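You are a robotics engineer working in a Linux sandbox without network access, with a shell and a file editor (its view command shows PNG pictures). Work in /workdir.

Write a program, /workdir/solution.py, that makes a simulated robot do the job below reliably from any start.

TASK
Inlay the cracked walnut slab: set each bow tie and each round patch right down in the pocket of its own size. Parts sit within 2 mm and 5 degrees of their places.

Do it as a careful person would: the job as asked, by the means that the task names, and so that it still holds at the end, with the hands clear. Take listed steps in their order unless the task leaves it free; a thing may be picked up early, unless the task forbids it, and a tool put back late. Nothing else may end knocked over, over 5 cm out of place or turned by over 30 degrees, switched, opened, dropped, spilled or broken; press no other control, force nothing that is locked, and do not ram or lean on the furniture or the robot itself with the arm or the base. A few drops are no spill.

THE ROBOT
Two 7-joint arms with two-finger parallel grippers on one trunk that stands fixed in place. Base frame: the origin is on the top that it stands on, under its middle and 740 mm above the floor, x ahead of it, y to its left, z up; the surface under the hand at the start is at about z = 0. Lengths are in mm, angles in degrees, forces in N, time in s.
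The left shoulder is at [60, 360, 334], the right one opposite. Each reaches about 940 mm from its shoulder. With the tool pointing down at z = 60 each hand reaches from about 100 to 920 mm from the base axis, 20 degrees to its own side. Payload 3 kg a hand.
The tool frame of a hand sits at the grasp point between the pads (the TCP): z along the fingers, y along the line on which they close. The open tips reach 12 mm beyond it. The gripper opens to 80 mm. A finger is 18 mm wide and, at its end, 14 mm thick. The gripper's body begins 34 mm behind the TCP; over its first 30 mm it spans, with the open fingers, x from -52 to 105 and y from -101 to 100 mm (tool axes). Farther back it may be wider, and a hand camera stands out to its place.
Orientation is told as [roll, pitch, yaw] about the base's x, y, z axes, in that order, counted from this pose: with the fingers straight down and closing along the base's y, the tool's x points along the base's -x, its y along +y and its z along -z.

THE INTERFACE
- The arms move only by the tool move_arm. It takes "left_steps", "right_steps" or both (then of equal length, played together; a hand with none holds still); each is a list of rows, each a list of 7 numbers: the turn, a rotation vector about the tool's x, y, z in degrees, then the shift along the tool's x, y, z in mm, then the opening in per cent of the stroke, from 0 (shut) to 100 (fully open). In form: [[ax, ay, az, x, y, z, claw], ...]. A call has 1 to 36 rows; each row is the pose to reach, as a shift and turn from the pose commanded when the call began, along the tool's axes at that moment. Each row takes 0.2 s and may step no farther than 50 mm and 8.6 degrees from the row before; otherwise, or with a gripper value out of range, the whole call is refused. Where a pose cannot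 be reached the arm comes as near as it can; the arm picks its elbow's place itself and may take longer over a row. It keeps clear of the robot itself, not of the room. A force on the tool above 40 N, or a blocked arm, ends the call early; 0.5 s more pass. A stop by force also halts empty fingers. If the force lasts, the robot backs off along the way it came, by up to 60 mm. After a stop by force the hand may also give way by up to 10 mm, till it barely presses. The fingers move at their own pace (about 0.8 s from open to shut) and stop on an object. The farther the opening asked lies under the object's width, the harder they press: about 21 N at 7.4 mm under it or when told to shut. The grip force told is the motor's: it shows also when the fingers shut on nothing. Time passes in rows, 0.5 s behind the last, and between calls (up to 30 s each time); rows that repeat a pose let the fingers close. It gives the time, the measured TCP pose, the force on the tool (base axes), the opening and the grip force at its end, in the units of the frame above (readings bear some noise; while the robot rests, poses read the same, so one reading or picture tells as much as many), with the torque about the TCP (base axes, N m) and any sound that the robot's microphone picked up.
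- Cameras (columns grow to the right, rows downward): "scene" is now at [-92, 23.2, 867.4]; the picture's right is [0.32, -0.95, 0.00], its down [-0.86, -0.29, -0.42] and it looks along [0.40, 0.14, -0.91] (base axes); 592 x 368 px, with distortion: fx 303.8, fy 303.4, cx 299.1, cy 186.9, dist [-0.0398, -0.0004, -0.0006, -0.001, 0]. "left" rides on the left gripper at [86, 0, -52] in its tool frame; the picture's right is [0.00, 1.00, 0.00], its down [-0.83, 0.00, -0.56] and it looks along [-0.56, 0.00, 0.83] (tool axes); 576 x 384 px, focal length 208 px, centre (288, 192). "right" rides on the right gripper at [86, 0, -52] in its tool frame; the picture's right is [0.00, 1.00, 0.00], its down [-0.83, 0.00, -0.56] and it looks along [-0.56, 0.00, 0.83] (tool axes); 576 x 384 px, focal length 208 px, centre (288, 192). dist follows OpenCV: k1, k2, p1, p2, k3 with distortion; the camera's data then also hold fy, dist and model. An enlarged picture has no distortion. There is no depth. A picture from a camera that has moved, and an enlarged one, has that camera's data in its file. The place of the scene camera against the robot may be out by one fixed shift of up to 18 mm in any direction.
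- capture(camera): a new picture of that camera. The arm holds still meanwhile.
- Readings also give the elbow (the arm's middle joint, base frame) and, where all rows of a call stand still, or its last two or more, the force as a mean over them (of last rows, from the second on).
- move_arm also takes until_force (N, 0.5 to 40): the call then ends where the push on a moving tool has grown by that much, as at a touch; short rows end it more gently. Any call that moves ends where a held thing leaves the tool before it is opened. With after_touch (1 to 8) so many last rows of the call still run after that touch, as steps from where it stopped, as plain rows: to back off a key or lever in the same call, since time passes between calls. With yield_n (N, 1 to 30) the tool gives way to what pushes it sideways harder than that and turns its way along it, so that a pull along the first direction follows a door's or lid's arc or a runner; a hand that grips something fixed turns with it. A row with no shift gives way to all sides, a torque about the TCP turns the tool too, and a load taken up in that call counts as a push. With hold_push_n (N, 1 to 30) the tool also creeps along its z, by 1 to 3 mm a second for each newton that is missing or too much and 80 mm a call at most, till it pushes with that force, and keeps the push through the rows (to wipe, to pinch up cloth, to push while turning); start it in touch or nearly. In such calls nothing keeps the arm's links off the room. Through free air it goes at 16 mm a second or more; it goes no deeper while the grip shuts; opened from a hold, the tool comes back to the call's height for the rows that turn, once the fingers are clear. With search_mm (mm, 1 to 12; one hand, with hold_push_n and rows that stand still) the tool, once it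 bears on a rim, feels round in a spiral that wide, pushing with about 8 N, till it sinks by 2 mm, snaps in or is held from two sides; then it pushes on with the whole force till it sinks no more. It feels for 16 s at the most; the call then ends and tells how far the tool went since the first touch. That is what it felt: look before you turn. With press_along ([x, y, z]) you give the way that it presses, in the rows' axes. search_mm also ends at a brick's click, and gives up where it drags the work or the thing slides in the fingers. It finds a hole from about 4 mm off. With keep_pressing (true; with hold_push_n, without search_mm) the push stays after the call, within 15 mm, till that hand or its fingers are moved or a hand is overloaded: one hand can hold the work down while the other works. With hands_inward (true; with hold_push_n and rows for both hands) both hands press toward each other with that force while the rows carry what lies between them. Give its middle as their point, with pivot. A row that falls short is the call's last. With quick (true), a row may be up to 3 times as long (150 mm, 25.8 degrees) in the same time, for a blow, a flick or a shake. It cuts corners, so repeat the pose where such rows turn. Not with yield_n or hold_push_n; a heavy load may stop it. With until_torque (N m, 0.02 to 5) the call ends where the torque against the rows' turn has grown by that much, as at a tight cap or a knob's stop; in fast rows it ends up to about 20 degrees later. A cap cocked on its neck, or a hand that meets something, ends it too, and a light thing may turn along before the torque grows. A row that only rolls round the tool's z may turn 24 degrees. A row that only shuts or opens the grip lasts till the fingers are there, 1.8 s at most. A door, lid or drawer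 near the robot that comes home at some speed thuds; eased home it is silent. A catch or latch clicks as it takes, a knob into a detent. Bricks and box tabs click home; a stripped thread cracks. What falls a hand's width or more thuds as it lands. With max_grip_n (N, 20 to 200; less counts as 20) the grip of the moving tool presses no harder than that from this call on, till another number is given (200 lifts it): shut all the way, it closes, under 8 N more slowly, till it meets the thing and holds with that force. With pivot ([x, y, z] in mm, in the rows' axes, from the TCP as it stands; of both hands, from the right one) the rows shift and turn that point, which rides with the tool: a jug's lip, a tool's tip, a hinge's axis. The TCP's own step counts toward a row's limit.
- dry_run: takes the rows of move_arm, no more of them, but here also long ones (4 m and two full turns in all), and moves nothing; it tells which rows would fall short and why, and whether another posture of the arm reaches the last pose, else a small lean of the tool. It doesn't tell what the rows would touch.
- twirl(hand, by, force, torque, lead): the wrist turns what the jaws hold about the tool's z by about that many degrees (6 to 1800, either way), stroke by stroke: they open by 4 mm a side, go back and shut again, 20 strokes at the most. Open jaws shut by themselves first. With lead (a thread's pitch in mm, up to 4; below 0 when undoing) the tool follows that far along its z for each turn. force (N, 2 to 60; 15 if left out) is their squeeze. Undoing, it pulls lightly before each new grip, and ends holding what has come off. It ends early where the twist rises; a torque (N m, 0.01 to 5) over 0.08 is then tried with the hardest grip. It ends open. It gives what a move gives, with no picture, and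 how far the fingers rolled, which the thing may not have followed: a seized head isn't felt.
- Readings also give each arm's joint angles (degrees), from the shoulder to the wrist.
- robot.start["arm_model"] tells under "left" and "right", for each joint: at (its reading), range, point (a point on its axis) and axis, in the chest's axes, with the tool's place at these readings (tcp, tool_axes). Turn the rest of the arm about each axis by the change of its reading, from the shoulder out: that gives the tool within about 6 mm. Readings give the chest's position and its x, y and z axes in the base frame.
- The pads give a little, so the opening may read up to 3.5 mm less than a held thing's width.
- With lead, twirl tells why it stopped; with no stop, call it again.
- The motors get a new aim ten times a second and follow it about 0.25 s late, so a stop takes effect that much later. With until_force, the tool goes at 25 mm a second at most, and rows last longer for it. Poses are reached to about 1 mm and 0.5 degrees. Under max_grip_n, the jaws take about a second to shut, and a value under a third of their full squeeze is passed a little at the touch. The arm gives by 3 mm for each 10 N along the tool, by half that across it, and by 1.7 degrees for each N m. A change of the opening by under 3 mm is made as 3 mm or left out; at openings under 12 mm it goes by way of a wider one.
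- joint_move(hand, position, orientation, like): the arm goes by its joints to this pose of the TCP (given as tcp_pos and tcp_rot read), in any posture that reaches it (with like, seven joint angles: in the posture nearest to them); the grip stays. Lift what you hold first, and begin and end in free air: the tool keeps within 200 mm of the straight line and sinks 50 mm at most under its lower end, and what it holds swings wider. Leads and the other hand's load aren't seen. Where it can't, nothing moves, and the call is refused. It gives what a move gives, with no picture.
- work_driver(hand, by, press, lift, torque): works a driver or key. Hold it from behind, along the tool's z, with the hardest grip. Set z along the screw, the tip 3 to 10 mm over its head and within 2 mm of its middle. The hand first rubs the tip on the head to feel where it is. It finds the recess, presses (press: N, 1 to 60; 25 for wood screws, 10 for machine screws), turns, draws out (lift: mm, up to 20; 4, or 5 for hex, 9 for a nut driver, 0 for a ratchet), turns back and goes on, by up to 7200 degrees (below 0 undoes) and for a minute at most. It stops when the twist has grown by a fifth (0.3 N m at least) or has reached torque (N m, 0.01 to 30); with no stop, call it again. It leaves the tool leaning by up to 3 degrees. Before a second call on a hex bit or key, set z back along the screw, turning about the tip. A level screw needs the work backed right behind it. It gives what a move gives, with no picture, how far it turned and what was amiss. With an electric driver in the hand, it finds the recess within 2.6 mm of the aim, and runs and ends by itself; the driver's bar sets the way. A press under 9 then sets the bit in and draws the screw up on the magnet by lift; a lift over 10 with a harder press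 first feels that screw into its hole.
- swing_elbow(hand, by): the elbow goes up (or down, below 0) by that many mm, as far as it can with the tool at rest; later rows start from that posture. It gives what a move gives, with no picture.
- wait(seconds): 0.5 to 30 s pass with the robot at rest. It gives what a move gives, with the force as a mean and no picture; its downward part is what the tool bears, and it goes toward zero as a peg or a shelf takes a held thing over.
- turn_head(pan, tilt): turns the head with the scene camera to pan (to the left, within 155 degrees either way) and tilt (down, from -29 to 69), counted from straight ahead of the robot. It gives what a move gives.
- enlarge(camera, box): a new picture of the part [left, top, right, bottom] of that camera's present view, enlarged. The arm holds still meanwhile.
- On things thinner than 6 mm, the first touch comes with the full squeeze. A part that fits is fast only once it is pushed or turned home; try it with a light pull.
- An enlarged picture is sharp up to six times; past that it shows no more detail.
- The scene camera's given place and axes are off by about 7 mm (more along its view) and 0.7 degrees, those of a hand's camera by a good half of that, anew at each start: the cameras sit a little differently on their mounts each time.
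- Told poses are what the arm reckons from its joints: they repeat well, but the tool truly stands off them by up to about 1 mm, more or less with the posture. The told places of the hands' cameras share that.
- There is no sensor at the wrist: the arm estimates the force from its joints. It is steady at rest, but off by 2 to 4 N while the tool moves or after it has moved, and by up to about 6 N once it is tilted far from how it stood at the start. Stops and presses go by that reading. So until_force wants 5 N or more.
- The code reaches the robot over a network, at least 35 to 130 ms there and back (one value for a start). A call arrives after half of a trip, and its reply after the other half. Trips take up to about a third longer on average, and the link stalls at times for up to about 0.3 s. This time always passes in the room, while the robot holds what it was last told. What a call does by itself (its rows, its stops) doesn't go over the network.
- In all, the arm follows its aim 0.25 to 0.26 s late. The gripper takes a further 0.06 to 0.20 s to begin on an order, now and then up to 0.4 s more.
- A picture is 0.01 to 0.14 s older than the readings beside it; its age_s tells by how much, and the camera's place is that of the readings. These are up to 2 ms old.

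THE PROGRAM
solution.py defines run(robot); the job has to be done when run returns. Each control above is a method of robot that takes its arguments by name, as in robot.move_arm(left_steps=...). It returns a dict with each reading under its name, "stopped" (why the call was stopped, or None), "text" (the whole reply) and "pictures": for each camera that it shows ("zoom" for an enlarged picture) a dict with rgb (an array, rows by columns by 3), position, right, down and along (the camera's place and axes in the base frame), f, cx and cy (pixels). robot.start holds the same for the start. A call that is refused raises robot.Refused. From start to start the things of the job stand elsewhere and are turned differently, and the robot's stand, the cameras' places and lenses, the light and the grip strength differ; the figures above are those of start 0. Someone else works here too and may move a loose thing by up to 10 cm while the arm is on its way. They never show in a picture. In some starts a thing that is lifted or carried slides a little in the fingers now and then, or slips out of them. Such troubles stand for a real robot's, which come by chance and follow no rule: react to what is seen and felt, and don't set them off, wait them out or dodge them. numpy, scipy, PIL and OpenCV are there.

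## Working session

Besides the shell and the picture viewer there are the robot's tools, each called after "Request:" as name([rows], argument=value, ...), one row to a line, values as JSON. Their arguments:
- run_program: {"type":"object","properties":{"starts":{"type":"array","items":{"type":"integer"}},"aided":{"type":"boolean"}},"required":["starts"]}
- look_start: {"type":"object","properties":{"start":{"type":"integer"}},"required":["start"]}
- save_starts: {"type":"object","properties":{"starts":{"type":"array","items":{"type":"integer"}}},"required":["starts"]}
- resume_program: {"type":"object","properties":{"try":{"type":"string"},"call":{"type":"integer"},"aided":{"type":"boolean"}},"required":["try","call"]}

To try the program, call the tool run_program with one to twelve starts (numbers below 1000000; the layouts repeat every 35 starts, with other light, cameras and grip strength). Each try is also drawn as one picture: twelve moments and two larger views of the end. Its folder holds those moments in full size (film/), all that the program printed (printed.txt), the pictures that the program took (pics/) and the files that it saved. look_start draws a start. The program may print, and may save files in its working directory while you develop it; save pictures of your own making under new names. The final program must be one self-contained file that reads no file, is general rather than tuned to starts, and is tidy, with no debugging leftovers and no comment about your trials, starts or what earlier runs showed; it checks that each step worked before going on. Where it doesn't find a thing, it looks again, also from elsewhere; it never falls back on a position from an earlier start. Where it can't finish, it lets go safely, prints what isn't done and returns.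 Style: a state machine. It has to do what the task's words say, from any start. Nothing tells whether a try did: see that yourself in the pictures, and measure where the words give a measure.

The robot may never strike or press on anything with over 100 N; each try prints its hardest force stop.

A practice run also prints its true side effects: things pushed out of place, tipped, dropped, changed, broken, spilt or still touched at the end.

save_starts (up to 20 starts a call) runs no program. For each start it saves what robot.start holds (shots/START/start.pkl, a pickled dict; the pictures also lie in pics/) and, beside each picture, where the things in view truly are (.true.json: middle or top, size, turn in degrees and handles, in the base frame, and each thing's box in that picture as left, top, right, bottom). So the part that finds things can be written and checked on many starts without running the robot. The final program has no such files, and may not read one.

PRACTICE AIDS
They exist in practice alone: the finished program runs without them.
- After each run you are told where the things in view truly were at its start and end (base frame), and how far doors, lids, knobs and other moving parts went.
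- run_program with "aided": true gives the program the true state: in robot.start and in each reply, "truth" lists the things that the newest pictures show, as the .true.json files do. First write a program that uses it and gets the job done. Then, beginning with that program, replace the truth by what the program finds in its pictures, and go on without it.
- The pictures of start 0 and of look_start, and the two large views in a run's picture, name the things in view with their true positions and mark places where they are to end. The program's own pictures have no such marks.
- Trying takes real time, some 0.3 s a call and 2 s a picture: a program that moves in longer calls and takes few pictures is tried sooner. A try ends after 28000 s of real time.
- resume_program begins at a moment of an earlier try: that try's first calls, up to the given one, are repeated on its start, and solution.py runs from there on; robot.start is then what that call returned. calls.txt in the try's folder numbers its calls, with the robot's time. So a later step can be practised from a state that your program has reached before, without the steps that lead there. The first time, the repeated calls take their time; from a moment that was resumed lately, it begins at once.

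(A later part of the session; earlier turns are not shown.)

```bash
cd /workdir; cat src/f_room.py
```

```text
# ------------------------------------------------------------------ the room, and ways through it

TALL = 300.0       # nothing on the benches stands higher
BERTH = 8.0        # kept free round the arm and a carried part
TIP = 12.0         # from the TCP to the fingertips
STAND_OFF = 42.0   # from a grasp to where the hand looks at the part


def back(pose, distance):
    return pose @ frame([0, 0, -distance])


def hand_balls(opening, load=None):
    """Balls (x, y, z, radius, in the tool's frame) that cover the fingers and a held box."""
    w = opening / 2
    finger = [[x, w + y, TIP, 0] for x in (-9, 0, 9) for y in (0, 14)]
    finger += [[0, w + 7, 4, 8], [0, w + 9, -8, 10], [0, w + 19, -23, 14]]
    balls = np.vstack([finger, np.array(finger) * [1, -1, 1, 1]])
    if load is None:
        return balls
    points = np.vstack([corners(load.half * [share, 1, 1]) for share in (1, 0.33)])
    return np.vstack([balls, np.c_[apply(load.pose, points), np.zeros(len(points))]])


def waist(kind):
    """How far the fingers stand apart on the middle of a part."""
    form, size = kind
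    return size if form == "round" else TIE_WAIST * size + 4


@dataclass(eq=False)
class Hold:
    """A way to grip a part."""
    cost: float
    tool: np.ndarray  # in the part's frame
    width: float      # of the part between the fingers
    up: tuple = (0, 0, 1)  # the part's axis that is to point up when it is set down


def hold(cost, width, aside, lift, yaw, pitch=0, roll=0):
    """A hold aside of a part's middle, with the lowest fingertip so far over the part's foot."""
    tool = hand_pose(turn([0, 0, yaw]) @ [aside, 0, 0], yaw, pitch, roll)
    lowest = apply(tool, hand_balls(width + 12)[:, :3])[:, 2].min()
    return Hold(cost, moved(tool, [0, 0, lift - lowest - THICK / 2]), width)


@lru_cache(None)
def seating_holds(kind, pitch=0):
    """The holds in which a part can be seated."""
    return [hold(6 * abs(pitch), waist(kind), 0, POCKET_DEPTH + (0.5 if pitch else 1.5), yaw, pitch)
            for yaw in range(0, 360, 30 if kind[0] == "round" else 180)]


@lru_cache(None)
def fetching_holds(kind):
    """Leaning and off-centre holds too, good for fetching a part out of a tight place."""
    form, size = kind
    if form == "round":  # (cost, width, where the pads bear, yaw)
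        grips = [(0, size, 0, yaw) for yaw in range(0, 360, 30)]
    else:
        end = TIE_END * size
        grips = [(0, waist(kind), 0, yaw) for yaw in (0, 180)]
        grips += [(30 + 10 * abs(way), size, way * (end / 2 - 4), yaw)
                  for way, yaw in product((0, -1, 1), (90, 270)) if size <= STROKE - 8]
        grips += [(60, end, way * size / 2, yaw) for way, yaw in product((-1, 1), (0, 180))]
    pitches, rolls = (0, -8, 8, -15, 15, -22, 22, -30, 30, -45, 45, -55, 55), (0, -7, 7, -13, 13)
    holds = []
    for (cost, width, spot, yaw), pitch, roll, lift in product(grips, pitches, rolls, (5, 10)):
        centred = hold(cost + abs(pitch) + 6 * abs(roll) + 6 * lift, width, spot, lift, yaw, pitch, roll)
        along = turn([0, 0, yaw])[:, 0]
        edges = apply(upright([0, 0, 0], yaw), [[spot, y, THICK / 2 - 3] for y in (-width / 2, width / 2)])
        for aside in (0,) if width == waist(kind) and form == "tie" else (0, -5, 5):
            tool = moved(centred.tool, aside * along)
            on_pad = (edges - tool[:3, 3]) @ tool[:3, :3]
            if np.abs(on_pad[:, 0]).max() < 7 and on_pad[:, 2].max() < TIP - 1:
                holds.append(Hold(centred.cost + 5 * abs(aside), tool, width))
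    return sorted(holds, key=lambda h: h.cost)


def turning_holds(part):
    """Holds that lean between a tipped part's upper side and the side that is to be up next."""
    (form, size), half = part.kind, half_size(part.kind)
    now = np.abs(part.pose[2, :2]).argmax()
    # A tie on its side that is too long to span is first stood on its end.
    then = 0 if now == 1 and size > STROKE - 8 else 2
    holds = []
    for way, facing, lean in product((-1, 1), (-1, 1), (45, 35, 55)):
        up, goal = np.eye(3)[now], way * np.eye(3)[then]
        spot = (up * max(half[now] - 3 if form == "tie" else 3, 18.5 - half[now])
                + goal * max(half[then] - 6, 18.5 - half[then]))
        y = facing * np.cross(up, goal)
        z = -up * np.cos(np.radians(lean)) - goal * np.sin(np.radians(lean))
        holds.append(Hold(abs(lean - 45), frame(spot, np.c_[np.cross(y, z), y, z]),
                          2 * half @ np.abs(y), tuple(goal)))
    return sorted(holds, key=lambda h: h.cost)


def is_tipped(part):
    return tilt_of(part.pose) > 50


def squared(in_hand, kind):
    """A part's pose in the tool's frame once the shutting fingers have lined it up."""
    across = in_hand[1, :3]
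    across = across * (np.abs(across) == np.abs(across).max() if kind[0] == "tie" else [1, 1, 0])
    across = in_hand[:3, :3] @ unit(across)
    axes = turn(np.degrees(np.cross(across, [0, 1, 0]))) @ in_hand[:3, :3]
    return frame(in_hand[:3, 3] * [1, 0, 1], axes)


def cheapest(ways):
    return min(filter(None, ways), key=lambda way: way.cost, default=None)


@dataclass
class Reach:
    """How an arm gets to a working pose: in a straight line from a posture near it."""
    arm: Arm
    pose: np.ndarray
    start: np.ndarray
    posture: np.ndarray
    cost: float
    hold: Hold = None
    opening: float = STROKE
    part: Part = None


class Room:
    """What stands on the bench, and where the arms can go."""

    def __init__(self, arms):
        self.arms = arms
        self.bases = [arm.chain.base for arm in arms]
        self.slab = None
        self.leaflet = None
        self.pockets = []
        self.parts = []   # the loose ones
        self.strays = []  # (form, place) of what may be a part, but not one lying flat on the bench
        self.failed = []  # Reaches that didn't work
        self.barred = []  # (arm, posture) that the robot wouldn't go to

    def other(self, arm):
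        return next(a for a in self.arms if a is not arm)

    def large_things(self):
        """The slab, the leaflet, and all that hasn't been looked at, as boxes."""
        def block(x0, x1, y0, y1, top):
            low, high = np.array([x0, y0, -500.0]), np.array([x1, y1, top])
            return Box(frame((low + high) / 2), (high - low) / 2)
        if self.slab is None:
            return [block(-2000, 2000, -2000, 2000, TALL)]
        x, y = self.slab.pose[:2, 3]
        far, side = x + WORK_AREA[0], WORK_AREA[1]
        return [self.slab, block(-2000, 2000, -2000, 2000, 0), block(far, 2000, -2000, 2000, 2000),
                block(0, 2000, y + side, 2000, TALL), block(0, 2000, -2000, y - side, TALL),
                *(self.leaflet or [block(x + SLAB_SIZE[1] / 2, 2000, -2000, 2000, TALL)])]

    def seated(self):
        return [Part(p.kind, p.seat) for p in self.pockets if p.filled]

    def small_things(self, but=None):
        return ([p.box for p in self.seated() + self.parts if p is not but]
                + [Box(frame(place), np.full(3, 35)) for _, place in self.strays])

    def robot_balls(self, arm, as_it_stands=False):
        """Balls round the head's post and the other arm, parked or as it stands."""
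        other = self.other(arm)
        centres = other.chain.place(other.joints if as_it_stands else other.parked)[0][0]
        return np.vstack([POST, np.c_[centres, other.chain.radius + 15 * (other.chain.link > 1)]])

    def arm_gap(self, arm, postures, as_it_stands=False):
        """How much room the links have in each posture; below 0 is too little."""
        chain = arm.chain
        centres = chain.place(postures)[0]
        gaps = [chain.own_gap(centres, self.robot_balls(arm, as_it_stands))]
        for boxes, links, berth in ((self.bases, chain.link >= 5, 0),
                                    (self.large_things(), chain.link >= 3, BERTH - 4 * (chain.link == 7)),
                                    (self.small_things(), chain.link == 7, 3)):
            reach = (chain.radius + berth)[links]
            gaps += [(b.distance(centres[:, links]) - reach).min(1) for b in boxes]
        gaps += [3 * (np.abs(np.atleast_2d(postures) - q).max(1) - 7) for a, q in self.barred if a is arm]
        return np.min(gaps, 0)

    def hand_gap(self, arm, tools, balls, but=None):
        """How far the fingers and their load stay from all else, at each pose of the tool."""
        tools = np.reshape(tools, (-1, 4, 4))
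        centres = rotate(tools[:, None, :3, :3], balls[:, :3]) + tools[:, None, :3, 3]
        own = np.c_[arm.chain.centre, arm.chain.radius][arm.chain.link == 0]
        robot = np.vstack([own, self.robot_balls(arm)])
        gaps = [b.distance(centres) for b in self.bases + self.large_things() + self.small_things(but)]
        gaps.append((np.linalg.norm(centres[:, :, None] - robot[:, :3], axis=-1) - robot[:, 3]).min(2))
        return (np.min(gaps, 0) - balls[:, 3]).min(1)

    def posture(self, arm, poses, near=None):
        """The easiest clear posture at the first pose that leads on through the others.

        With near, the one most like that posture.  Gives the posture and its cost.
        """
        chain, cost = [], 0
        for pose in poses:
            q = arm.chain.postures(pose)
            if not len(q):
                return None, np.inf
            if chain:
                change = np.abs(chain[-1][:, None] - q).max(-1)
                q = q[change.argmin(1)]
                cost = np.where(change.min(1) < 20, cost, np.inf)
            chain.append(q)
            cost = np.maximum(cost, arm.chain.effort(q))
        rank = cost if near is None else 0.1 * cost + np.abs(chain[0] - near).sum(1)
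        order = np.argsort(rank)[:np.isfinite(rank).sum()]
        for batch in filter(len, (order[:20], order[20:])):
            gap = np.min([self.arm_gap(arm, q[batch]) for q in chain], 0)
            if (gap > 0).any():
                tight = np.where(gap > 0, 3 * np.maximum(15 - gap, 0), np.inf)
                best = np.argmin(rank[batch] + tight)
                return chain[0][batch[best]], cost[batch[best]] + tight[best]
        return None, np.inf

    def reach(self, arm, pose, start, extra, *grip):
        """The Reach from a start pose to a working pose, or None."""
        alike = sum(way.arm is arm and apart(way.pose, pose) < 12
                    and np.linalg.norm(turn_of(way.pose[:3, :3].T @ pose[:3, :3])) < 12
                    for way in self.failed)
        q, cost = self.posture(arm, [start, between(start, pose, 0.5), pose])
        if q is None or alike > 2:
            return None
        return Reach(arm, pose, start, q, cost + extra + 80 * alike, *grip)

    def route(self, arm, goal, balls):
        """Postures that lead clear of everything from the arm's present one to a goal."""
        def slack(q):
            return np.minimum(self.arm_gap(arm, q, as_it_stands=True),
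                              self.hand_gap(arm, arm.chain.place(q)[1], balls) - BERTH)

        def clear(a, b):
            q = np.linspace(a, b, int(np.abs(b - a).max() / 1.5) + 2)
            gaps = slack(q)
            return (gaps >= np.minimum(np.linspace(gaps[0], gaps[-1], len(q)), 0) - 1).all()
        nodes = [arm.joints, goal]
        if slack(goal)[0] < -BERTH:
            return None
        if clear(*nodes):
            return [goal]
        shifts = [[0, 0, z] for z in (30, 80, 180, 330)]
        shifts += [turn([0, 0, bearing]) @ [120, 0, 50] for bearing in range(0, 360, 60)]
        for q, shift in product(nodes[:2], shifts):
            nodes.append(self.posture(arm, [moved(arm.chain.place(q)[1][0], shift)], near=q)[0])
        for bearing in range(-60, 91, 30):
            for radius, z in ((400, 120), (400, 400), (560, 120)):
                place = arm.chain.shoulder * [1, 1, 0] + turn([0, 0, arm.side * bearing]) @ [radius, 0, z]
                nodes.append(self.posture(arm, [hand_pose(place, arm.side * bearing)])[0])
        nodes = np.array([q for q in nodes if q is not None])
        nodes = nodes[(slack(nodes) > 0) | (np.arange(len(nodes)) < 2)]
        places = arm.chain.place(nodes)[1][:, :3, 3]
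        length = (np.abs(nodes[:, None] - nodes).max(-1) + 10
                  + 0.3 * np.linalg.norm(places[:, None] - places, axis=-1))
        checked = set()
        while True:
            came_from = dijkstra(length, indices=1, return_predecessors=True)[1]
            path = [0]
            while came_from[path[-1]] >= 0:
                path.append(came_from[path[-1]])
            if path[-1] != 1:
                return None
            for a, b in zip(path, path[1:]):
                if (a, b) not in checked and not clear(nodes[a], nodes[b]):
                    length[a, b] = length[b, a] = 0
                    break
                checked.add((a, b))
            else:
                return list(nodes[path[1:]])

    def grasp(self, arm, part, holds, later=0.0):
        """The best of some holds on a part that an arm can take, or None."""
        poses = part.pose @ np.array([h.tool for h in holds])
        room_for_body = np.min([self.hand_gap(arm, back(poses, d), GRIPPER, but=part)
                                for d in (0, 16, STAND_OFF)], 0) > 0
        best = None
        for option, pose in compress(zip(holds, poses), room_for_body):
            if best and best.cost < later + option.cost + 25:
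                break
            line = [back(pose, d) for d in (0, 8, 16, 28, STAND_OFF)]
            for play in (16, 12, 8):
                opening = option.width + play
                gap = self.hand_gap(arm, line, hand_balls(opening), but=part).min()
                if gap > 2 and opening <= STROKE:
                    cost = later + option.cost + 3 * (16 - play + max(6 - gap, 0))
                    load = hand_balls(option.width, Box(inv(option.tool), part.box.half))
                    cost += 100 * (self.hand_gap(arm, line[1:], load, but=part).min() < 0)
                    way = self.reach(arm, pose, line[-1], cost, option, opening, part)
                    best = cheapest([best, way])
                    break
        return best

    def insertion(self, arm, pocket, in_hand, width):
        """The best way for an arm to set a held part into a pocket, or None."""
        found = []
        for yaw in range(0, 360, 180 if pocket.kind[0] == "tie" else 30):
            pose = pocket.seat @ upright([0, 0, 0], yaw) @ inv(in_hand)
            gap = self.hand_gap(arm, moved(pose, 7 * UP), hand_balls(width + 8))[0]
            if gap > 1:
                aside = -0.85 * max(pocket.kind[1] - 30, 0) * unit(pose[:3, 0] * [1, 1, 0])
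                found.append(self.reach(arm, pose, moved(pose, aside + 47 * UP), 8 * max(6 - gap, 0)))
        return cheapest(found)

    def resting_place(self, arm, part, in_hand, grip, taker, holds):
        """Where an arm can put a held part down for the taker to pick it up in one of some holds."""
        x, y = self.slab.pose[:2, 3]
        spots = grid([100, y - 520], [x + 200, y + 521], part.box.half @ np.abs(grip.up))
        spots = spots[::40, ::40].reshape(-1, 3)
        boxes = [b for b in self.bases + self.large_things() + self.small_things(part)
                 if b.pose[2, 3] + b.half[2] > 1]
        spots = spots[np.min([b.distance(spots * [1, 1, 0]) for b in boxes], 0) > part.kind[1] / 2 + 22]
        radii = np.array([np.linalg.norm((spots - a.chain.shoulder)[:, :2], axis=1) for a in (arm, taker)])
        rank = (np.maximum(np.abs(radii - 500) - 120, 0).sum(0) * 4
                + np.linalg.norm(spots - part.pose[:3, 3], axis=1))
        righted = Rotation.align_vectors([UP], [grip.up])[0].as_matrix()
        found = []
        for spot in spots[np.argsort(rank)[:25]]:
            for yaw in range(0, 360, 45):
                rest = frame(spot, turn([0, 0, yaw]) @ righted)
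                pose, laid = rest @ inv(in_hand), settled(Part(part.kind, rest))
                if self.hand_gap(arm, moved(pose, 8 * UP), hand_balls(grip.width + 16), but=part)[0] < 6:
                    continue
                down = self.reach(arm, pose, moved(pose, 55 * UP), 0)
                up = down and self.grasp(taker, laid, turning_holds(laid) if is_tipped(laid) else holds)
                if up:
                    down.cost += up.cost
                    found.append(down)
                    if down.cost < 60:
                        return down
            if len(found) > 6:
                break
        return cheapest(found)
```

```bash
cd /workdir; cat src/g_job.py
```

```text
# ------------------------------------------------------------------ the job

class State(Enum):
    RISE = auto()
    FIND_SLAB = auto()
    MAP_POCKETS = auto()
    CALIBRATE = auto()
    SURVEY = auto()
    CHOOSE = auto()
    APPROACH = auto()
    PICK = auto()
    SET_DOWN = auto()
    CARRY = auto()
    AIM = auto()
    INSERT = auto()
    PRESS = auto()
    RECOVER = auto()
    INSPECT = auto()
    FINISH = auto()


MOST_FAILURES = 10  # for one pocket
MOST_SURVEYS = 4    # for one missing part
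MOST_STATES = 900


def facing(target, distance, yaw, pitch):
    """The tool's pose in which its camera looks at a target from a distance."""
    tool = hand_pose([0, 0, 0], yaw, pitch)
    camera = tool @ CAMERA
    return moved(tool, np.array(target) - distance * camera[:3, 2] - camera[:3, 3])


def area(low, high, z):
    return [[x, y, z] for x in (low[0], high[0]) for y in (low[1], high[1])]


def name_of(kind):
    return f"{kind[1]} mm " + ("bow tie" if kind[0] == "tie" else "round patch")


class Job:
    """The state machine.  Each state's method does its step and names the next state."""

    def __init__(self, robot):
        self.arms = [Arm(robot, name) for name in SIDE]
        self.room = Room(self.arms)
        self.arm = None      # the one at work
        self.pocket = None   # the one being filled
        self.part = None     # the one meant for it
        self.way = None      # the Reach under way
        self.taker = None    # the arm that is to take the part over, if it needs a new grip
        self.in_hand = None  # the held part's pose in the tool's frame
        self.goal = None     # the tool's pose with that part seated
        self.surveys = 0
        self.inspections = 0

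    def run(self):
        state = State.RISE
        for _ in range(MOST_STATES):
            if state is State.FINISH:
                break
            state = getattr(self, state.name.lower())()
        self.finish()

    # -------------------------------------------------------------- getting about

    def holding(self):
        return self.in_hand is not None and self.arm.width > self.way.width - 6

    def travel(self, arm, posture):
        """Take an arm to a posture, with the other one parked.  True if it got there."""
        other = self.room.other(arm)
        if posture is not arm.parked and np.abs(other.joints - other.parked).max() > 15:
            self.travel(other, other.parked)
        loaded = arm is self.arm and self.in_hand is not None
        load = Box(self.in_hand, half_size(self.part.kind)) if loaded else None
        for _ in range(3):
            route = self.room.route(arm, posture, hand_balls(arm.width, load))
            if route is None:
                return False
            if arm.follow(route, 90 if loaded else 260):
                return True
            arm.rest()
            if loaded and not self.holding():
                return False
            arm.go(moved(arm.pose, 25 * UP), until_force=15)
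        return False

    def hidden_by(self):
        """What may stand between a camera and a loose part."""
        seated = [Box(p.seat, half_size(p.kind) + 2) for p in self.room.pockets if p.filled]
        return seated + (self.room.leaflet or [])

    def view_from(self, arm, pose, points=None):
        """A view with the empty hand at a pose, or None if it can't go there."""
        posture = self.room.posture(arm, [pose])[0]
        if posture is None or not self.travel(arm, posture):
            return None
        if arm.opening < STROKE:
            arm.jaws(STROKE)
        return arm.look(points, self.hidden_by())

    def overview(self, arm, shift=(0, 0, 0)):
        """A view of the whole slab from above."""
        slab = self.room.slab
        pose = hand_pose(slab.pose[:3, 3] * [1, 1, 0] + [40, 0, 335] + shift, 0, 22)
        return self.view_from(arm, pose, apply(slab.pose, corners(slab.half * [1.04, 0.9, 1])[1::2]))

    def note_parts(self, view, low, high):
        """Bring the list of loose parts up to date within an area."""
        found = find_parts(view, low, high, self.room.slab)

        def stays(part):
            place = part.pose[:3, 3]
            inside = (place[:2] > np.add(low, 55)).all() and (place[:2] < np.subtract(high, 55)).all()
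            shown = inside and view.sees(apply(part.pose, corners(half_size(part.kind)))).all()
            return not shown and all(apart(part.pose, new.pose) > 15 for new in found)
        self.room.parts = [p for p in self.room.parts if stays(p)] + found

    def look_around(self, arm, place):
        """Look from above for loose parts near a place."""
        low, high = place[:2] - 170, place[:2] + 170
        outward = yaw_of(frame(axes=np.tile(place - arm.chain.shoulder, (3, 1)).T))
        poses = [facing([*place[:2], 0], distance, outward + yaw, pitch)
                 for distance, yaw, pitch in product((290, 380), (0, 45, -45), (30, 45))]
        for pose in sorted(poses, key=lambda p: self.room.posture(arm, [p])[1] // 60)[:3]:
            view = self.view_from(arm, pose, area(low, high, 0))
            if view:
                self.note_parts(view, low, high)
                return

    def setback(self, why, state):
        """Count a failure against the pocket in hand and go on to a state that mends it."""
        print(f"{name_of(self.pocket.kind)}: {why}")
        self.pocket.failures += 1
        return state

    # -------------------------------------------------------------- learning the scene

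    def rise(self):
        for arm in self.arms:
            arm.go(moved(arm.pose, max(TALL + 70 - arm.pose[2, 3], 0) * UP), 45)
        for arm in self.arms:
            self.travel(arm, arm.parked)
        return State.FIND_SLAB

    def find_slab(self):
        for x, y, pitch in ((380, 200, 25), (430, 100, 30), (370, 280, 10)):
            views = []
            for arm in self.arms:
                view = self.view_from(arm, hand_pose([x, arm.side * y, TALL + 50], 0, pitch))
                if view:
                    arm.cast = arm.cast + view.balance()
                    views.append(view)
            self.room.slab = find_slab(views)
            if self.room.slab:
                return State.MAP_POCKETS
        print("The slab is not in sight.")
        return State.FINISH

    def map_pockets(self):
        for shift, arm in product(((0, 0, 0), (30, 50, 0), (-20, -50, 0)), self.arms[::-1]):
            view = self.overview(arm, shift)
            found = find_pockets(view, self.room.slab) if view else []
            if len(found) > len(self.room.pockets):
                self.room.pockets = sorted(found, key=lambda p: KINDS.index(p.kind))
            if [p.kind for p in self.room.pockets] == KIT:
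                break
        if len(self.room.pockets) < 4:
            print("The pockets are not in sight.")
            return State.FINISH
        return State.CALIBRATE

    def calibrate(self):
        """Find how each camera sits on its hand, from the pockets seen from several sides."""
        slab, pockets = self.room.slab, self.room.pockets
        x, y = slab.pose[:2, 3]
        for arm in self.arms[::-1]:
            views = [self.overview(arm)]
            middle = np.array([x - 20, np.clip(arm.side * 10, y - 110, y + 110), SLAB_TOP])
            for distance in (250, 330):
                for aside, yaw, pitch in ((-80, 0, 30), (0, -65, 22), (0, 0, 5), (0, 65, 22), (80, 0, 30)):
                    target = middle + [0, aside, 0]
                    views.append(self.view_from(arm, facing(target, distance, yaw, pitch),
                                                area(target - [80, 130, 0], target + [120, 130, 0], SLAB_TOP)))
                views = list(filter(None, views))
                for _ in range(2):
                    sightings = [find_pockets(view, slab) for view in views]
                    arm.mount, places, misfit = calibrate(views, sightings, pockets)
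                    for view in views:
                        view.pose = view.told @ arm.mount
                    for pocket, place in zip(pockets, places):
                        pocket.pose = frame(place, pocket.pose[:3, :3])
                if misfit < 0.4 and sum(len(s) > 2 for s in sightings) >= 5:
                    break
            else:
                print(f"The {arm.name} camera's views don't agree.")
                return State.FINISH
            self.room.slab = find_slab(views[:1]) or slab
        return State.SURVEY

    def survey(self):
        """Look over the whole bench, each time from other places."""
        room = self.room
        x, y = room.slab.pose[:2, 3]
        ahead, aside = ((0, 0), (40, 90), (-10, -90), (80, 30))[self.surveys % 4]
        self.surveys += 1
        middle = self.arms[int(y > 0)]
        strips = [(middle, y - 250, y + 250), (self.arms[0], y + 130, y + WORK_AREA[1]),
                  (self.arms[1], y - WORK_AREA[1], y - 130)]
        for arm, y0, y1 in sorted(strips, key=lambda strip: strip[0] is not middle):
            for hand_x, pitch, x0, x1 in ((x + 100, 12, 260, x + 330), (350, 30, -20, 380)):
                pose = hand_pose([hand_x + ahead, (y0 + y1) / 2 + aside, TALL + 40], 0, pitch)
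                view = self.view_from(arm, pose, area((x0, y0), (x1, y1), 0))
                if view and not room.leaflet:
                    leaflet = find_leaflet(arm.look(), room.slab)
                    room.leaflet = None if leaflet is None else leaflet_boxes(leaflet)
                    view.blockers += room.leaflet or []
                if view:
                    self.note_parts(view, (x0, y0), (x1, y1))
        if not room.leaflet and self.surveys < MOST_SURVEYS:
            return State.SURVEY
        return State.CHOOSE

    # -------------------------------------------------------------- fetching a part

    def choose(self):
        """Take the next empty pocket, and decide which arm fetches which part for it."""
        room = self.room
        self.pocket = next((p for p in room.pockets if not p.filled and p.failures < MOST_FAILURES), None)
        if self.pocket is None:
            return State.INSPECT
        kind = self.pocket.kind
        parts = [p for p in room.parts if p.kind == kind]
        if not parts and self.surveys < MOST_SURVEYS:
            return State.SURVEY
        direct, insertions = [], []
        for pitch in (0, 15, -15) if kind[0] == "round" else (0,):
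            holds = seating_holds(kind, pitch)
            for arm in self.arms:
                insertion = room.insertion(arm, self.pocket, inv(holds[0].tool), waist(kind))
                if insertion:
                    insertion.cost += holds[0].cost
                    insertions.append((insertion, pitch))
                    direct += [room.grasp(arm, part, holds, insertion.cost) for part in parts]
            if any(direct):
                break
        self.way, self.taker = cheapest(direct), None
        if not self.way and insertions:
            insertion, pitch = min(insertions, key=lambda i: i[0].cost)
            self.taker = (insertion.arm, seating_holds(kind, pitch))
            self.way = cheapest(room.grasp(arm, part, fetching_holds(kind))
                                for arm in self.arms for part in parts)
        if not self.way:
            self.pocket.failures = MOST_FAILURES
            self.surveys = 1
            return self.setback("out of reach" if parts else "not found", State.CHOOSE)
        self.arm, self.part = self.way.arm, self.way.part
        return State.APPROACH

    def approach(self):
        """Hover over the part and make sure that it still lies there."""
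        arm, way, part = self.arm, self.way, self.part
        if not self.travel(arm, way.posture):
            self.room.failed.append(way)
            return self.setback("no way to it", State.CHOOSE)
        arm.jaws(way.opening)
        view = arm.look(apply(part.pose, corners(half_size(part.kind) + 12)), self.hidden_by())
        fit = fit_part(view, view.stuff(part.kind[0]), part.kind, part.pose, reach=6)
        if fit.seen < 0.3 or fit.agree < 0.6:
            self.room.parts.remove(part)
            self.look_around(arm, part.pose[:3, 3])
            return self.setback("no longer where it was", State.CHOOSE)
        correction = fit.pose @ inv(part.pose)
        shift = apart(fit.pose, part.pose)
        part.pose = fit.pose
        if shift > 4:
            return State.CHOOSE
        way.pose, way.start = correction @ way.pose, correction @ way.start
        return State.PICK

    def pick(self):
        arm, way, part = self.arm, self.way, self.part
        arm.go(between(way.start, way.pose, 0.4), until_force=10)
        if not arm.stopped:
            arm.go(way.pose, until_force=10)
        gripped = False
        if arm.miss(way.pose) < 3:
            arm.jaws(0)
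            gripped = abs(arm.width - way.width) < 5
        if not gripped:
            arm.jaws(way.opening)
            arm.go(way.start)
            self.room.failed.append(way)
            return self.setback("no grip on it", State.CHOOSE)
        self.in_hand = squared(inv(arm.pose) @ part.pose, part.kind)
        self.room.parts.remove(part)
        arm.go(way.start, 15)
        if not self.holding() or not self.measure_in_hand(wide=True):
            return State.RECOVER if not self.holding() else State.SET_DOWN
        return State.SET_DOWN if self.taker else State.CARRY

    def measure_in_hand(self, wide=False):
        """See how the part sits between the fingers.  True if it was seen well."""
        arm, kind = self.arm, self.part.kind
        guess = arm.pose @ self.in_hand
        view = arm.look(apply(guess, corners(half_size(kind) + 9)))
        mask = view.stuff(kind[0])
        slack = [3, 2, 3, 3, 6, 3 if kind[0] == "tie" else 0]
        for lean, reach in ((0, 4), (0, 9), (-15, 6), (15, 6)):
            start = arm.pose @ step([0, 0, 0, 0, lean, 0]) @ self.in_hand
            fit = fit_shape(view, mask, part_shape(kind), start, slack, reach)
            if fit.seen > 0.25 and fit.agree > 0.65:
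                self.in_hand = inv(arm.pose) @ fit.pose
                return True
        return False

    def set_down(self):
        """Put the held part on a free spot of the bench, to be gripped anew."""
        arm, width = self.arm, self.way.width
        self.part.pose = arm.pose @ self.in_hand
        taker = self.taker or (arm, seating_holds(self.part.kind))
        for _ in range(4):
            way = self.room.resting_place(arm, self.part, self.in_hand, width, *taker)
            if way is None or self.travel(arm, way.posture):
                break
            if not self.holding():
                return State.RECOVER
            self.room.failed.append(way)
        else:
            way = None
        if way is None:
            return State.FINISH
        rest = way.pose @ self.in_hand
        self.measure_in_hand()
        down = rest @ inv(self.in_hand)
        if arm.go(moved(down, 12 * UP)):
            arm.go(moved(down, -4 * UP), 3, until_force=6)
        arm.rest()
        if not self.holding():
            return State.RECOVER
        self.in_hand = None
        arm.jaws(min(width + 16, STROKE))
        arm.go(way.start)
        self.room.parts.append(Part(self.part.kind, rest))
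        self.pocket.failures += 1
        return State.CHOOSE

    def recover(self):
        """The part has left the fingers: see where it lies."""
        self.in_hand = None
        self.look_around(self.arm, self.arm.pose[:3, 3])
        return self.setback("slipped out of the fingers", State.CHOOSE)

    # -------------------------------------------------------------- seating it

    def carry(self):
        way = self.room.insertion(self.arm, self.pocket, self.in_hand, self.way.width)
        if way is None:
            return self.setback("this grip doesn't reach the pocket", State.SET_DOWN)
        self.way = way
        if self.travel(self.arm, way.posture):
            return State.AIM
        if not self.holding():
            return State.RECOVER
        self.room.failed.append(way)
        return self.setback("no way to the pocket", State.SET_DOWN)

    def aim(self):
        """See the held part and its pocket from the same place."""
        arm, pocket, kind = self.arm, self.pocket, self.pocket.kind
        seen = self.measure_in_hand()
        if not self.holding():
            return State.RECOVER
        tips = apply(inv(self.in_hand), hand_balls(arm.width)[:, :3])[:, 2].min() + THICK / 2
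        if not seen or tips < 6:
            return self.setback("sits badly in the fingers", State.SET_DOWN)
        held = arm.pose @ self.in_hand
        view = arm.look(apply(pocket.pose, corners(half_size(kind) * [1, 1, 0] + [9, 9, 0])),
                        [Box(held, half_size(kind) + 1), *self.hidden_by()])
        fit = fit_pocket(view, kind, pocket.pose)
        if fit.seen < 0.25 or fit.agree < 0.55:
            return self.setback("its pocket is not in sight", State.SET_DOWN)
        pocket.pose = upright([*fit.pose[:2, 3], SLAB_TOP], yaw_of(fit.pose))
        spin = yaw_of(held) - yaw_of(pocket.pose)
        if kind[0] == "tie":
            spin -= wrap(spin, 180)
        self.goal = pocket.seat @ upright([0, 0, 0], spin) @ inv(self.in_hand)
        return State.INSERT

    def insert(self):
        """Lower the part until it touches, and feel it into the pocket if it bears on the rim."""
        arm, goal = self.arm, self.goal

        def height():
            return arm.pose[2, 3] - goal[2, 3]
        if arm.go(moved(goal, 30 * UP)) and arm.go(moved(goal, 18 * UP)):
            arm.go(moved(goal, -3 * UP), 4, until_force=7)
            if self.holding() and height() < 15 and apart(arm.pose, goal) < 3:
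                arm.push(14, **({"search_mm": 3.5} if height() > 4 else {}))
        arm.rest()
        if not self.holding():
            return State.RECOVER
        if height() < 5.5 and apart(arm.pose, goal) < 4:
            return State.PRESS
        arm.go(moved(arm.pose, 30 * UP), 10)
        again = State.SET_DOWN if self.pocket.failures % 3 == 2 else State.CARRY
        return self.setback("didn't go in", again if self.holding() else State.RECOVER)

    def press(self):
        """Let go, press the part home with the shut fingertips, and feel how high it stands."""
        arm, pocket = self.arm, self.pocket
        self.in_hand = None
        arm.jaws(arm.width + 10)
        arm.go(moved(arm.pose, 26 * UP), 13)
        arm.jaws(0)
        tips = apply(frame(axes=arm.pose[:3, :3]), hand_balls(0)[:, :3])
        lowest = tips[tips[:, 2] < tips[:, 2].min() + 2].mean(0)
        touch = frame(pocket.seat[:3, 3] + THICK / 2 * UP - lowest, arm.pose[:3, :3])
        arm.go(moved(touch, -4 * UP), 3, until_force=8)
        felt = bool(arm.stopped)
        arm.push(18 if felt else 5)
        proud = arm.pose[2, 3] - touch[2, 3]
        arm.go(moved(arm.pose, 32 * UP))
        if felt and abs(proud) < 1.8:
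            pocket.filled, self.surveys = True, 1
            return State.CHOOSE
        self.look_around(arm, pocket.pose[:3, 3])
        return self.setback(f"stands {proud:.1f} mm off its seat", State.CHOOSE)

    # -------------------------------------------------------------- the end

    def inspect(self):
        """Look over the slab, and take up again any pocket that turns out to be empty."""
        self.inspections += 1
        view = self.overview(self.arm or self.arms[0])
        if view is None or self.inspections > 2:
            return State.FINISH
        view.blockers = []
        for pocket in self.room.pockets:
            top = apply(pocket.seat, [[[x * pocket.kind[1], 0, THICK / 2] for x in (-0.35, -0.2, 0.2, 0.35)]])
            if pocket.filled and view.sample(view.stuff(pocket.kind[0]), top).mean() < 0.4:
                pocket.filled = False
        if any(not p.filled and p.failures < MOST_FAILURES for p in self.room.pockets):
            return State.SURVEY
        return State.FINISH

    def finish(self):
        """Let go of anything still held, clear the hands away, and say what isn't done."""
        if self.in_hand is not None:
            arm, self.in_hand = self.arm, None
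            arm.go(moved(arm.pose, (TIP - arm.pose[2, 3]) * UP), 5, until_force=6)
            arm.jaws(min(arm.width + 14, STROKE))
            arm.go(moved(arm.pose, 60 * UP))
        for arm in self.arms:
            self.travel(arm, arm.parked)
        open_kinds = list(KIT)
        for pocket in self.room.pockets:
            if pocket.filled and pocket.kind in open_kinds:
                open_kinds.remove(pocket.kind)
        print("Not seated: " + ", ".join(map(name_of, open_kinds)) if open_kinds else "All parts are seated.")


def run(robot):
    Job(robot).run()
```

```bash
cd /workdir; cat dev/log.py; cat dev/p1.py; cat dev/mont.py; ls runs; ls runs/013_start4
```

```text
# ---- dev only: logging wrapper
import pickle as _pk, time as _tm
_PICS=[]; _VERB=[1]
class _Rob:
    def __init__(s,r): s._r=r; s.start=r.start; s.Refused=r.Refused; s.last=dict(r.start); s.n=0; s.truth=r.start.get('truth')
    def __getattr__(s,name):
        f=getattr(s._r,name)
        def call(**kw):
            s.n+=1
            try: r=f(**kw)
            except s.Refused as e:
                print(f'#{s.n} {name} REFUSED {e}'); raise
            s.last.update({k:v for k,v in r.items() if k!='pictures'})
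            if r.get('truth') and r.get('pictures'): s.truth=r['truth']
            if name in('capture','enlarge'):
                h=kw['camera']; p=dict(r['pictures']['zoom' if name=='enlarge' else h]); p['cam']=h; p['tag']=f'#{s.n}'; p['truth']=r.get('truth')
                p['read']={k:v for k,v in s.last.items() if k.startswith(h+'_')}; _PICS.append(p)
                if _VERB[0]: print(f'#{s.n} {name} {h} pic{len(_PICS)-1}')
            elif name!='dry_run':
                extra=[l for l in r['text'].split('\n') if l and not l.startswith(('left_','right_','chest','head','time_s','left joints','right joints'))]
                h=kw.get('hand') or ('left' if 'left_steps' in kw else 'right')
                o={k:v for k,v in kw.items() if k not in('left_steps','right_steps','hand','position','orientation','like')}
                if _VERB[0]: print(f"#{s.n} t{r['time_s']} {name[:5]} {h[0]} {o or ''}",r[h+'_tcp_pos'],r[h+'_tcp_rot'],'F',r[h+'_contact_force'],'w',r[h+'_width'],'q',[round(v) for v in r[h+'_joint angles']],[e[:110] for e in extra] or r['stopped'] or '')
            return r
        return call
_run=run
def _wrap(name):
    f=getattr(Job,name)
    def g(self):
        t=_tm.process_time(); print(f'== {name.upper()}',self.pocket.kind if self.pocket else ''); r=f(self)
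        R=self.room; P=lambda T:np.r_[T[:3,3],yaw_of(T)].round(1).tolist()
        if name=='find_slab' and R.slab: print('  slab',P(R.slab.pose),'cast',[a.cast.round(2) for a in self.arms])
        if name in('map_pockets','calibrate'): print('  pockets',[(p.kind[1],P(p.pose)) for p in R.pockets],'slab',P(R.slab.pose),[np.r_[a.mount[:3,3],turn_of(a.mount[:3,:3])].round(2).tolist() for a in self.arms])
        if name in('survey','recover'): print('  parts',len(R.parts),sorted([(p.kind[1],P(p.pose)) for p in R.parts])[::-1],'leaflet',R.leaflet and P(R.leaflet[0].pose))
        if name=='choose' and r is State.APPROACH: print('  way',self.arm.name,P(self.way.pose),'tilt',round(tilt_of(self.way.pose)),'cost',round(self.way.cost),'w',self.way.width,self.way.opening,'taker',self.taker and self.taker[0].name)
        if name in('pick','aim') and self.in_hand is not None: print('  inhand',self.in_hand[:3,3].round(1),self.in_hand[:3,2].round(3))
        if name=='aim' and r is State.INSERT: print('  pocket',P(self.pocket.pose),'goal',P(self.goal))
        if _tm.process_time()-t>3: print('  cpu',round(_tm.process_time()-t,1))
        _STATE.append((name,len(_PICS),_cp(self)))
        return r
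    setattr(Job,name,g)
_STATE=[]
def _cp(j): return dict(mount={a.name:a.mount for a in j.arms},cast={a.name:a.cast for a in j.arms},slab=j.room.slab and j.room.slab.pose,leaflet=j.room.leaflet and j.room.leaflet[0].pose,pockets=[(p.kind,p.pose,p.filled) for p in j.room.pockets],parts=[(p.kind,p.pose) for p in j.room.parts],in_hand=j.in_hand)
for _s in State: _wrap(_s.name.lower())
_fs=fit_shape
def fit_shape(*a,**k):
    f=_fs(*a,**k); c=_sys._getframe(1).f_code.co_name; c2=_sys._getframe(2).f_code.co_name
    if c=='measure_in_hand' or c2 in('aim','approach'): print(f'  fit {c}',f.pose[:3,3].round(1),round(yaw_of(f.pose),1),'seen',round(f.seen,2),'agree',round(f.agree,2),'scale',round(f.scale,3))
    return f
_cal=calibrate
def calibrate(v,s,p):
    r=_cal(v,s,p); print('  calib',[len(x) for x in s],'misfit',round(r[2],3),np.r_[r[0][:3,3],turn_of(r[0][:3,:3])].round(2)); return r
import sys as _sys; _sys.stdout=open("log.txt","w",buffering=1)
def run(robot):
    try: _run(_Rob(robot))
    finally: _pk.dump(_PICS,open('pics.pkl','wb')); _pk.dump(_STATE,open('state.pkl','wb'))
import os,pickle,time,sys,glob,json
for f in sorted(glob.glob('/workdir/src/[a-f]_*.py')): exec(compile(open(f).read(),f,'exec'))
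LAY=[(('tie',96),355,157,4),(('tie',84),367,97,-8),(('tie',72),370,41,7),(('tie',72),375,-13,-5),(('tie',60),388,-67,10),(('tie',60),389,-119,-12),(('tie',48),385,-169,8),(('tie',48),387,-217,-15),(('round',35),283,89,0),(('round',30),435,-176,0),(('round',25),293,-91,0),(('round',20),444,64,0),(('round',20),291,-231,0)]
def world(s):
    class R: start=pickle.load(open(f'/workdir/shots/{s}/start.pkl','rb'))
    T={}
    L=[t for f in glob.glob(f'/workdir/shots/{s}/pics/*.true.json') for t in json.load(open(f))['things']]
    for f in glob.glob(f'/workdir/runs/00[67]_start{s}/truth.pkl'): L+=pickle.load(open(f,'rb'))
    for t in L: T[(t['name'],tuple(t['centre']))]=t
    T=list(T.values())
    arms=[Arm(R,h) for h in SIDE]; room=Room(arms)
    sl=[t for t in T if 'slab' in t['name']]
    c=np.array(sl[0]['centre'][:2]) if sl else np.array([310,-190.])
    room.slab=Box(upright([*c,19.5],90),np.array([235,133,19.5]))
    lf=[t for t in T if t['name']=='leaflet' and abs(t['centre'][1]-c[1])<300]
    room.leaflet=leaflet_boxes(upright([*lf[0]['centre'][:2],0],lf[0]['yaw']) if lf else upright([c[0]+290,c[1],0],90))
    room.pockets=[Pocket(k,upright([x-360+c[0],y+40+c[1],39],a)) for k,x,y,a in LAY]
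    for t in T:
        if 'bow tie' in t['name'] or 'round red' in t['name']:
            room.parts.append(Part(('tie' if 'tie' in t['name'] else 'round',int(round(t['size'][0]))),upright([*t['centre'][:2],10.5],t['yaw'])))
    return room,bool(lf)
if __name__=='__main__':
  for s in eval(sys.argv[1]):
    room,lf=world(s); t0=time.time(); out=[]; n=len(room.parts)
    if os.environ.get('Q1'):
        for a in room.arms:
            q1=float(os.environ['Q1']); a.parked=np.array([q1,-3,-32-q1,116,0,70,0.])
    park={a:a.parked for a in room.arms}
    for a in room.arms: a.joints=park[a]
    def go(a,q,balls):
        room.other(a).joints=park[room.other(a)]
        r=room.route(a,q,balls)
        if r is None and len(sys.argv)>2:
            for x in (a.joints,q): print('  X',x.round(),a.chain.place(x)[1][0,:3,3].round(),room.arm_gap(a,x).round(),room.arm_gap(a,x,True).round(),room.hand_gap(a,a.chain.place(x)[1],balls).round())
        a.joints=q
        return 'X' if r is None else str(len(r))
    for pk in room.pockets:
        P=[p for p in room.parts if p.kind==pk.kind]
        if not P: out.append('-'); pk.filled=True; continue
        w=waist(pk.kind); opts=[]; INS=[]
        for pitch in (0,15,-15):
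            if pitch and (INS or pk.kind[0]=='tie') and (opts or pk.kind[0]=='tie'): break
            Hs=seating_holds(pk.kind,pitch)
            for a in room.arms:
                i=room.insertion(a,pk,inv(Hs[0].tool),w)
                if i:
                    INS.append(i); opts+=[(g.cost+i.cost,p,g,i) for p in P for g in [room.grasp(a,p,Hs)] if g]
        if opts:
            c,p,g,i=min(opts,key=lambda o:o[0]); a=g.arm; ins={a:i}; r=go(a,g.posture,hand_balls(g.opening)); room.parts.remove(p); a.joints=room.posture(a,[moved(g.pose,[0,0,42])],near=g.posture)[0]
            r+=go(a,ins[a].posture,hand_balls(g.hold.width,Box(inv(g.pose)@p.pose,half_size(p.kind))))
            if g.cost>120 or ins[a].cost>120 or 'X' in r or tilt_of(g.pose)>1: out.append(f'{a.name[0]}t{tilt_of(g.pose):.0f}:{g.cost:.0f}+{ins[a].cost:.0f}/{r}')
        else:
            tk=cheapest(INS)
            if not tk: out.append('NOINS'); room.parts.remove(P[0]); continue
            TP=round(tilt_of(tk.pose)); tk=tk.arm; TP=TP if TP==0 or room.insertion(tk,pk,inv(seating_holds(pk.kind,TP)[0].tool),w) else -TP
            opts=[(g.cost,p,g) for a in room.arms for p in P for g in [room.grasp(a,p,fetching_holds(p.kind))] if g]
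            if not opts: out.append(f'NOGRASP{pk.kind}{[p.pose[:2,3] for p in P]}'); room.parts.remove(P[0]); continue
            c,p,g=min(opts,key=lambda o:o[0]); a=g.arm; r=go(a,g.posture,hand_balls(g.opening)); H=inv(g.pose)@p.pose
            d=room.resting_place(a,p,H,g.hold,tk,seating_holds(p.kind,TP)); room.parts.remove(p)
            if d is None: out.append('NOREST'); continue
            r+=go(a,d.posture,hand_balls(g.hold.width,Box(H,half_size(p.kind))))
            out.append(f'[{a.name[0]}{g.cost:.0f} t{tilt_of(g.pose):.0f} w{g.hold.width:.0f} {p.pose[0,3]:.0f},{p.pose[1,3]:.0f} {d.cost:.0f}/{r} {tk.name[0]}]')
        pk.filled=True
    print(s,n,'' if lf else 'nolf',' '.join(out),f'{time.time()-t0:.0f}s',flush=True)
import pickle,cv2,numpy as np,sys
def mont(ims,out='/workdir/tmp/a.png',n=3,rgb=True):
    ims=[cv2.resize(i,(576,384)) if i.shape[:2]!=(384,576) else i for i in ims]
    n=min(n,len(ims))
    while len(ims)%n: ims.append(ims[0]*0)
    M=np.vstack([np.hstack(ims[i:i+n]) for i in range(0,len(ims),n)])
    cv2.imwrite(out,M[:,:,::-1] if rgb else M)
if __name__=='__main__':
    P=pickle.load(open(sys.argv[1]+'/pics.pkl','rb'))
    idx=eval(sys.argv[2]) if len(sys.argv)>2 else range(len(P))
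    print([(i,P[i]['tag'],round(P[i]['f'])) for i in idx])
    mont([P[i]['rgb'] for i in idx])
002_start1
004_start0
005_start13
006_start0
006_start13
007_start11
007_start15
007_start18
007_start19
007_start2
007_start23
007_start24
007_start29
007_start3
007_start30
007_start34
007_start6
008_start4
009_start4
010_start4
011_start4
012_start4
013_start4
014_start4
015_start4
016_start8
calls.txt
film
film.png
log.txt
pics
pics.pkl
printed.txt
solution.py
state.pkl
```

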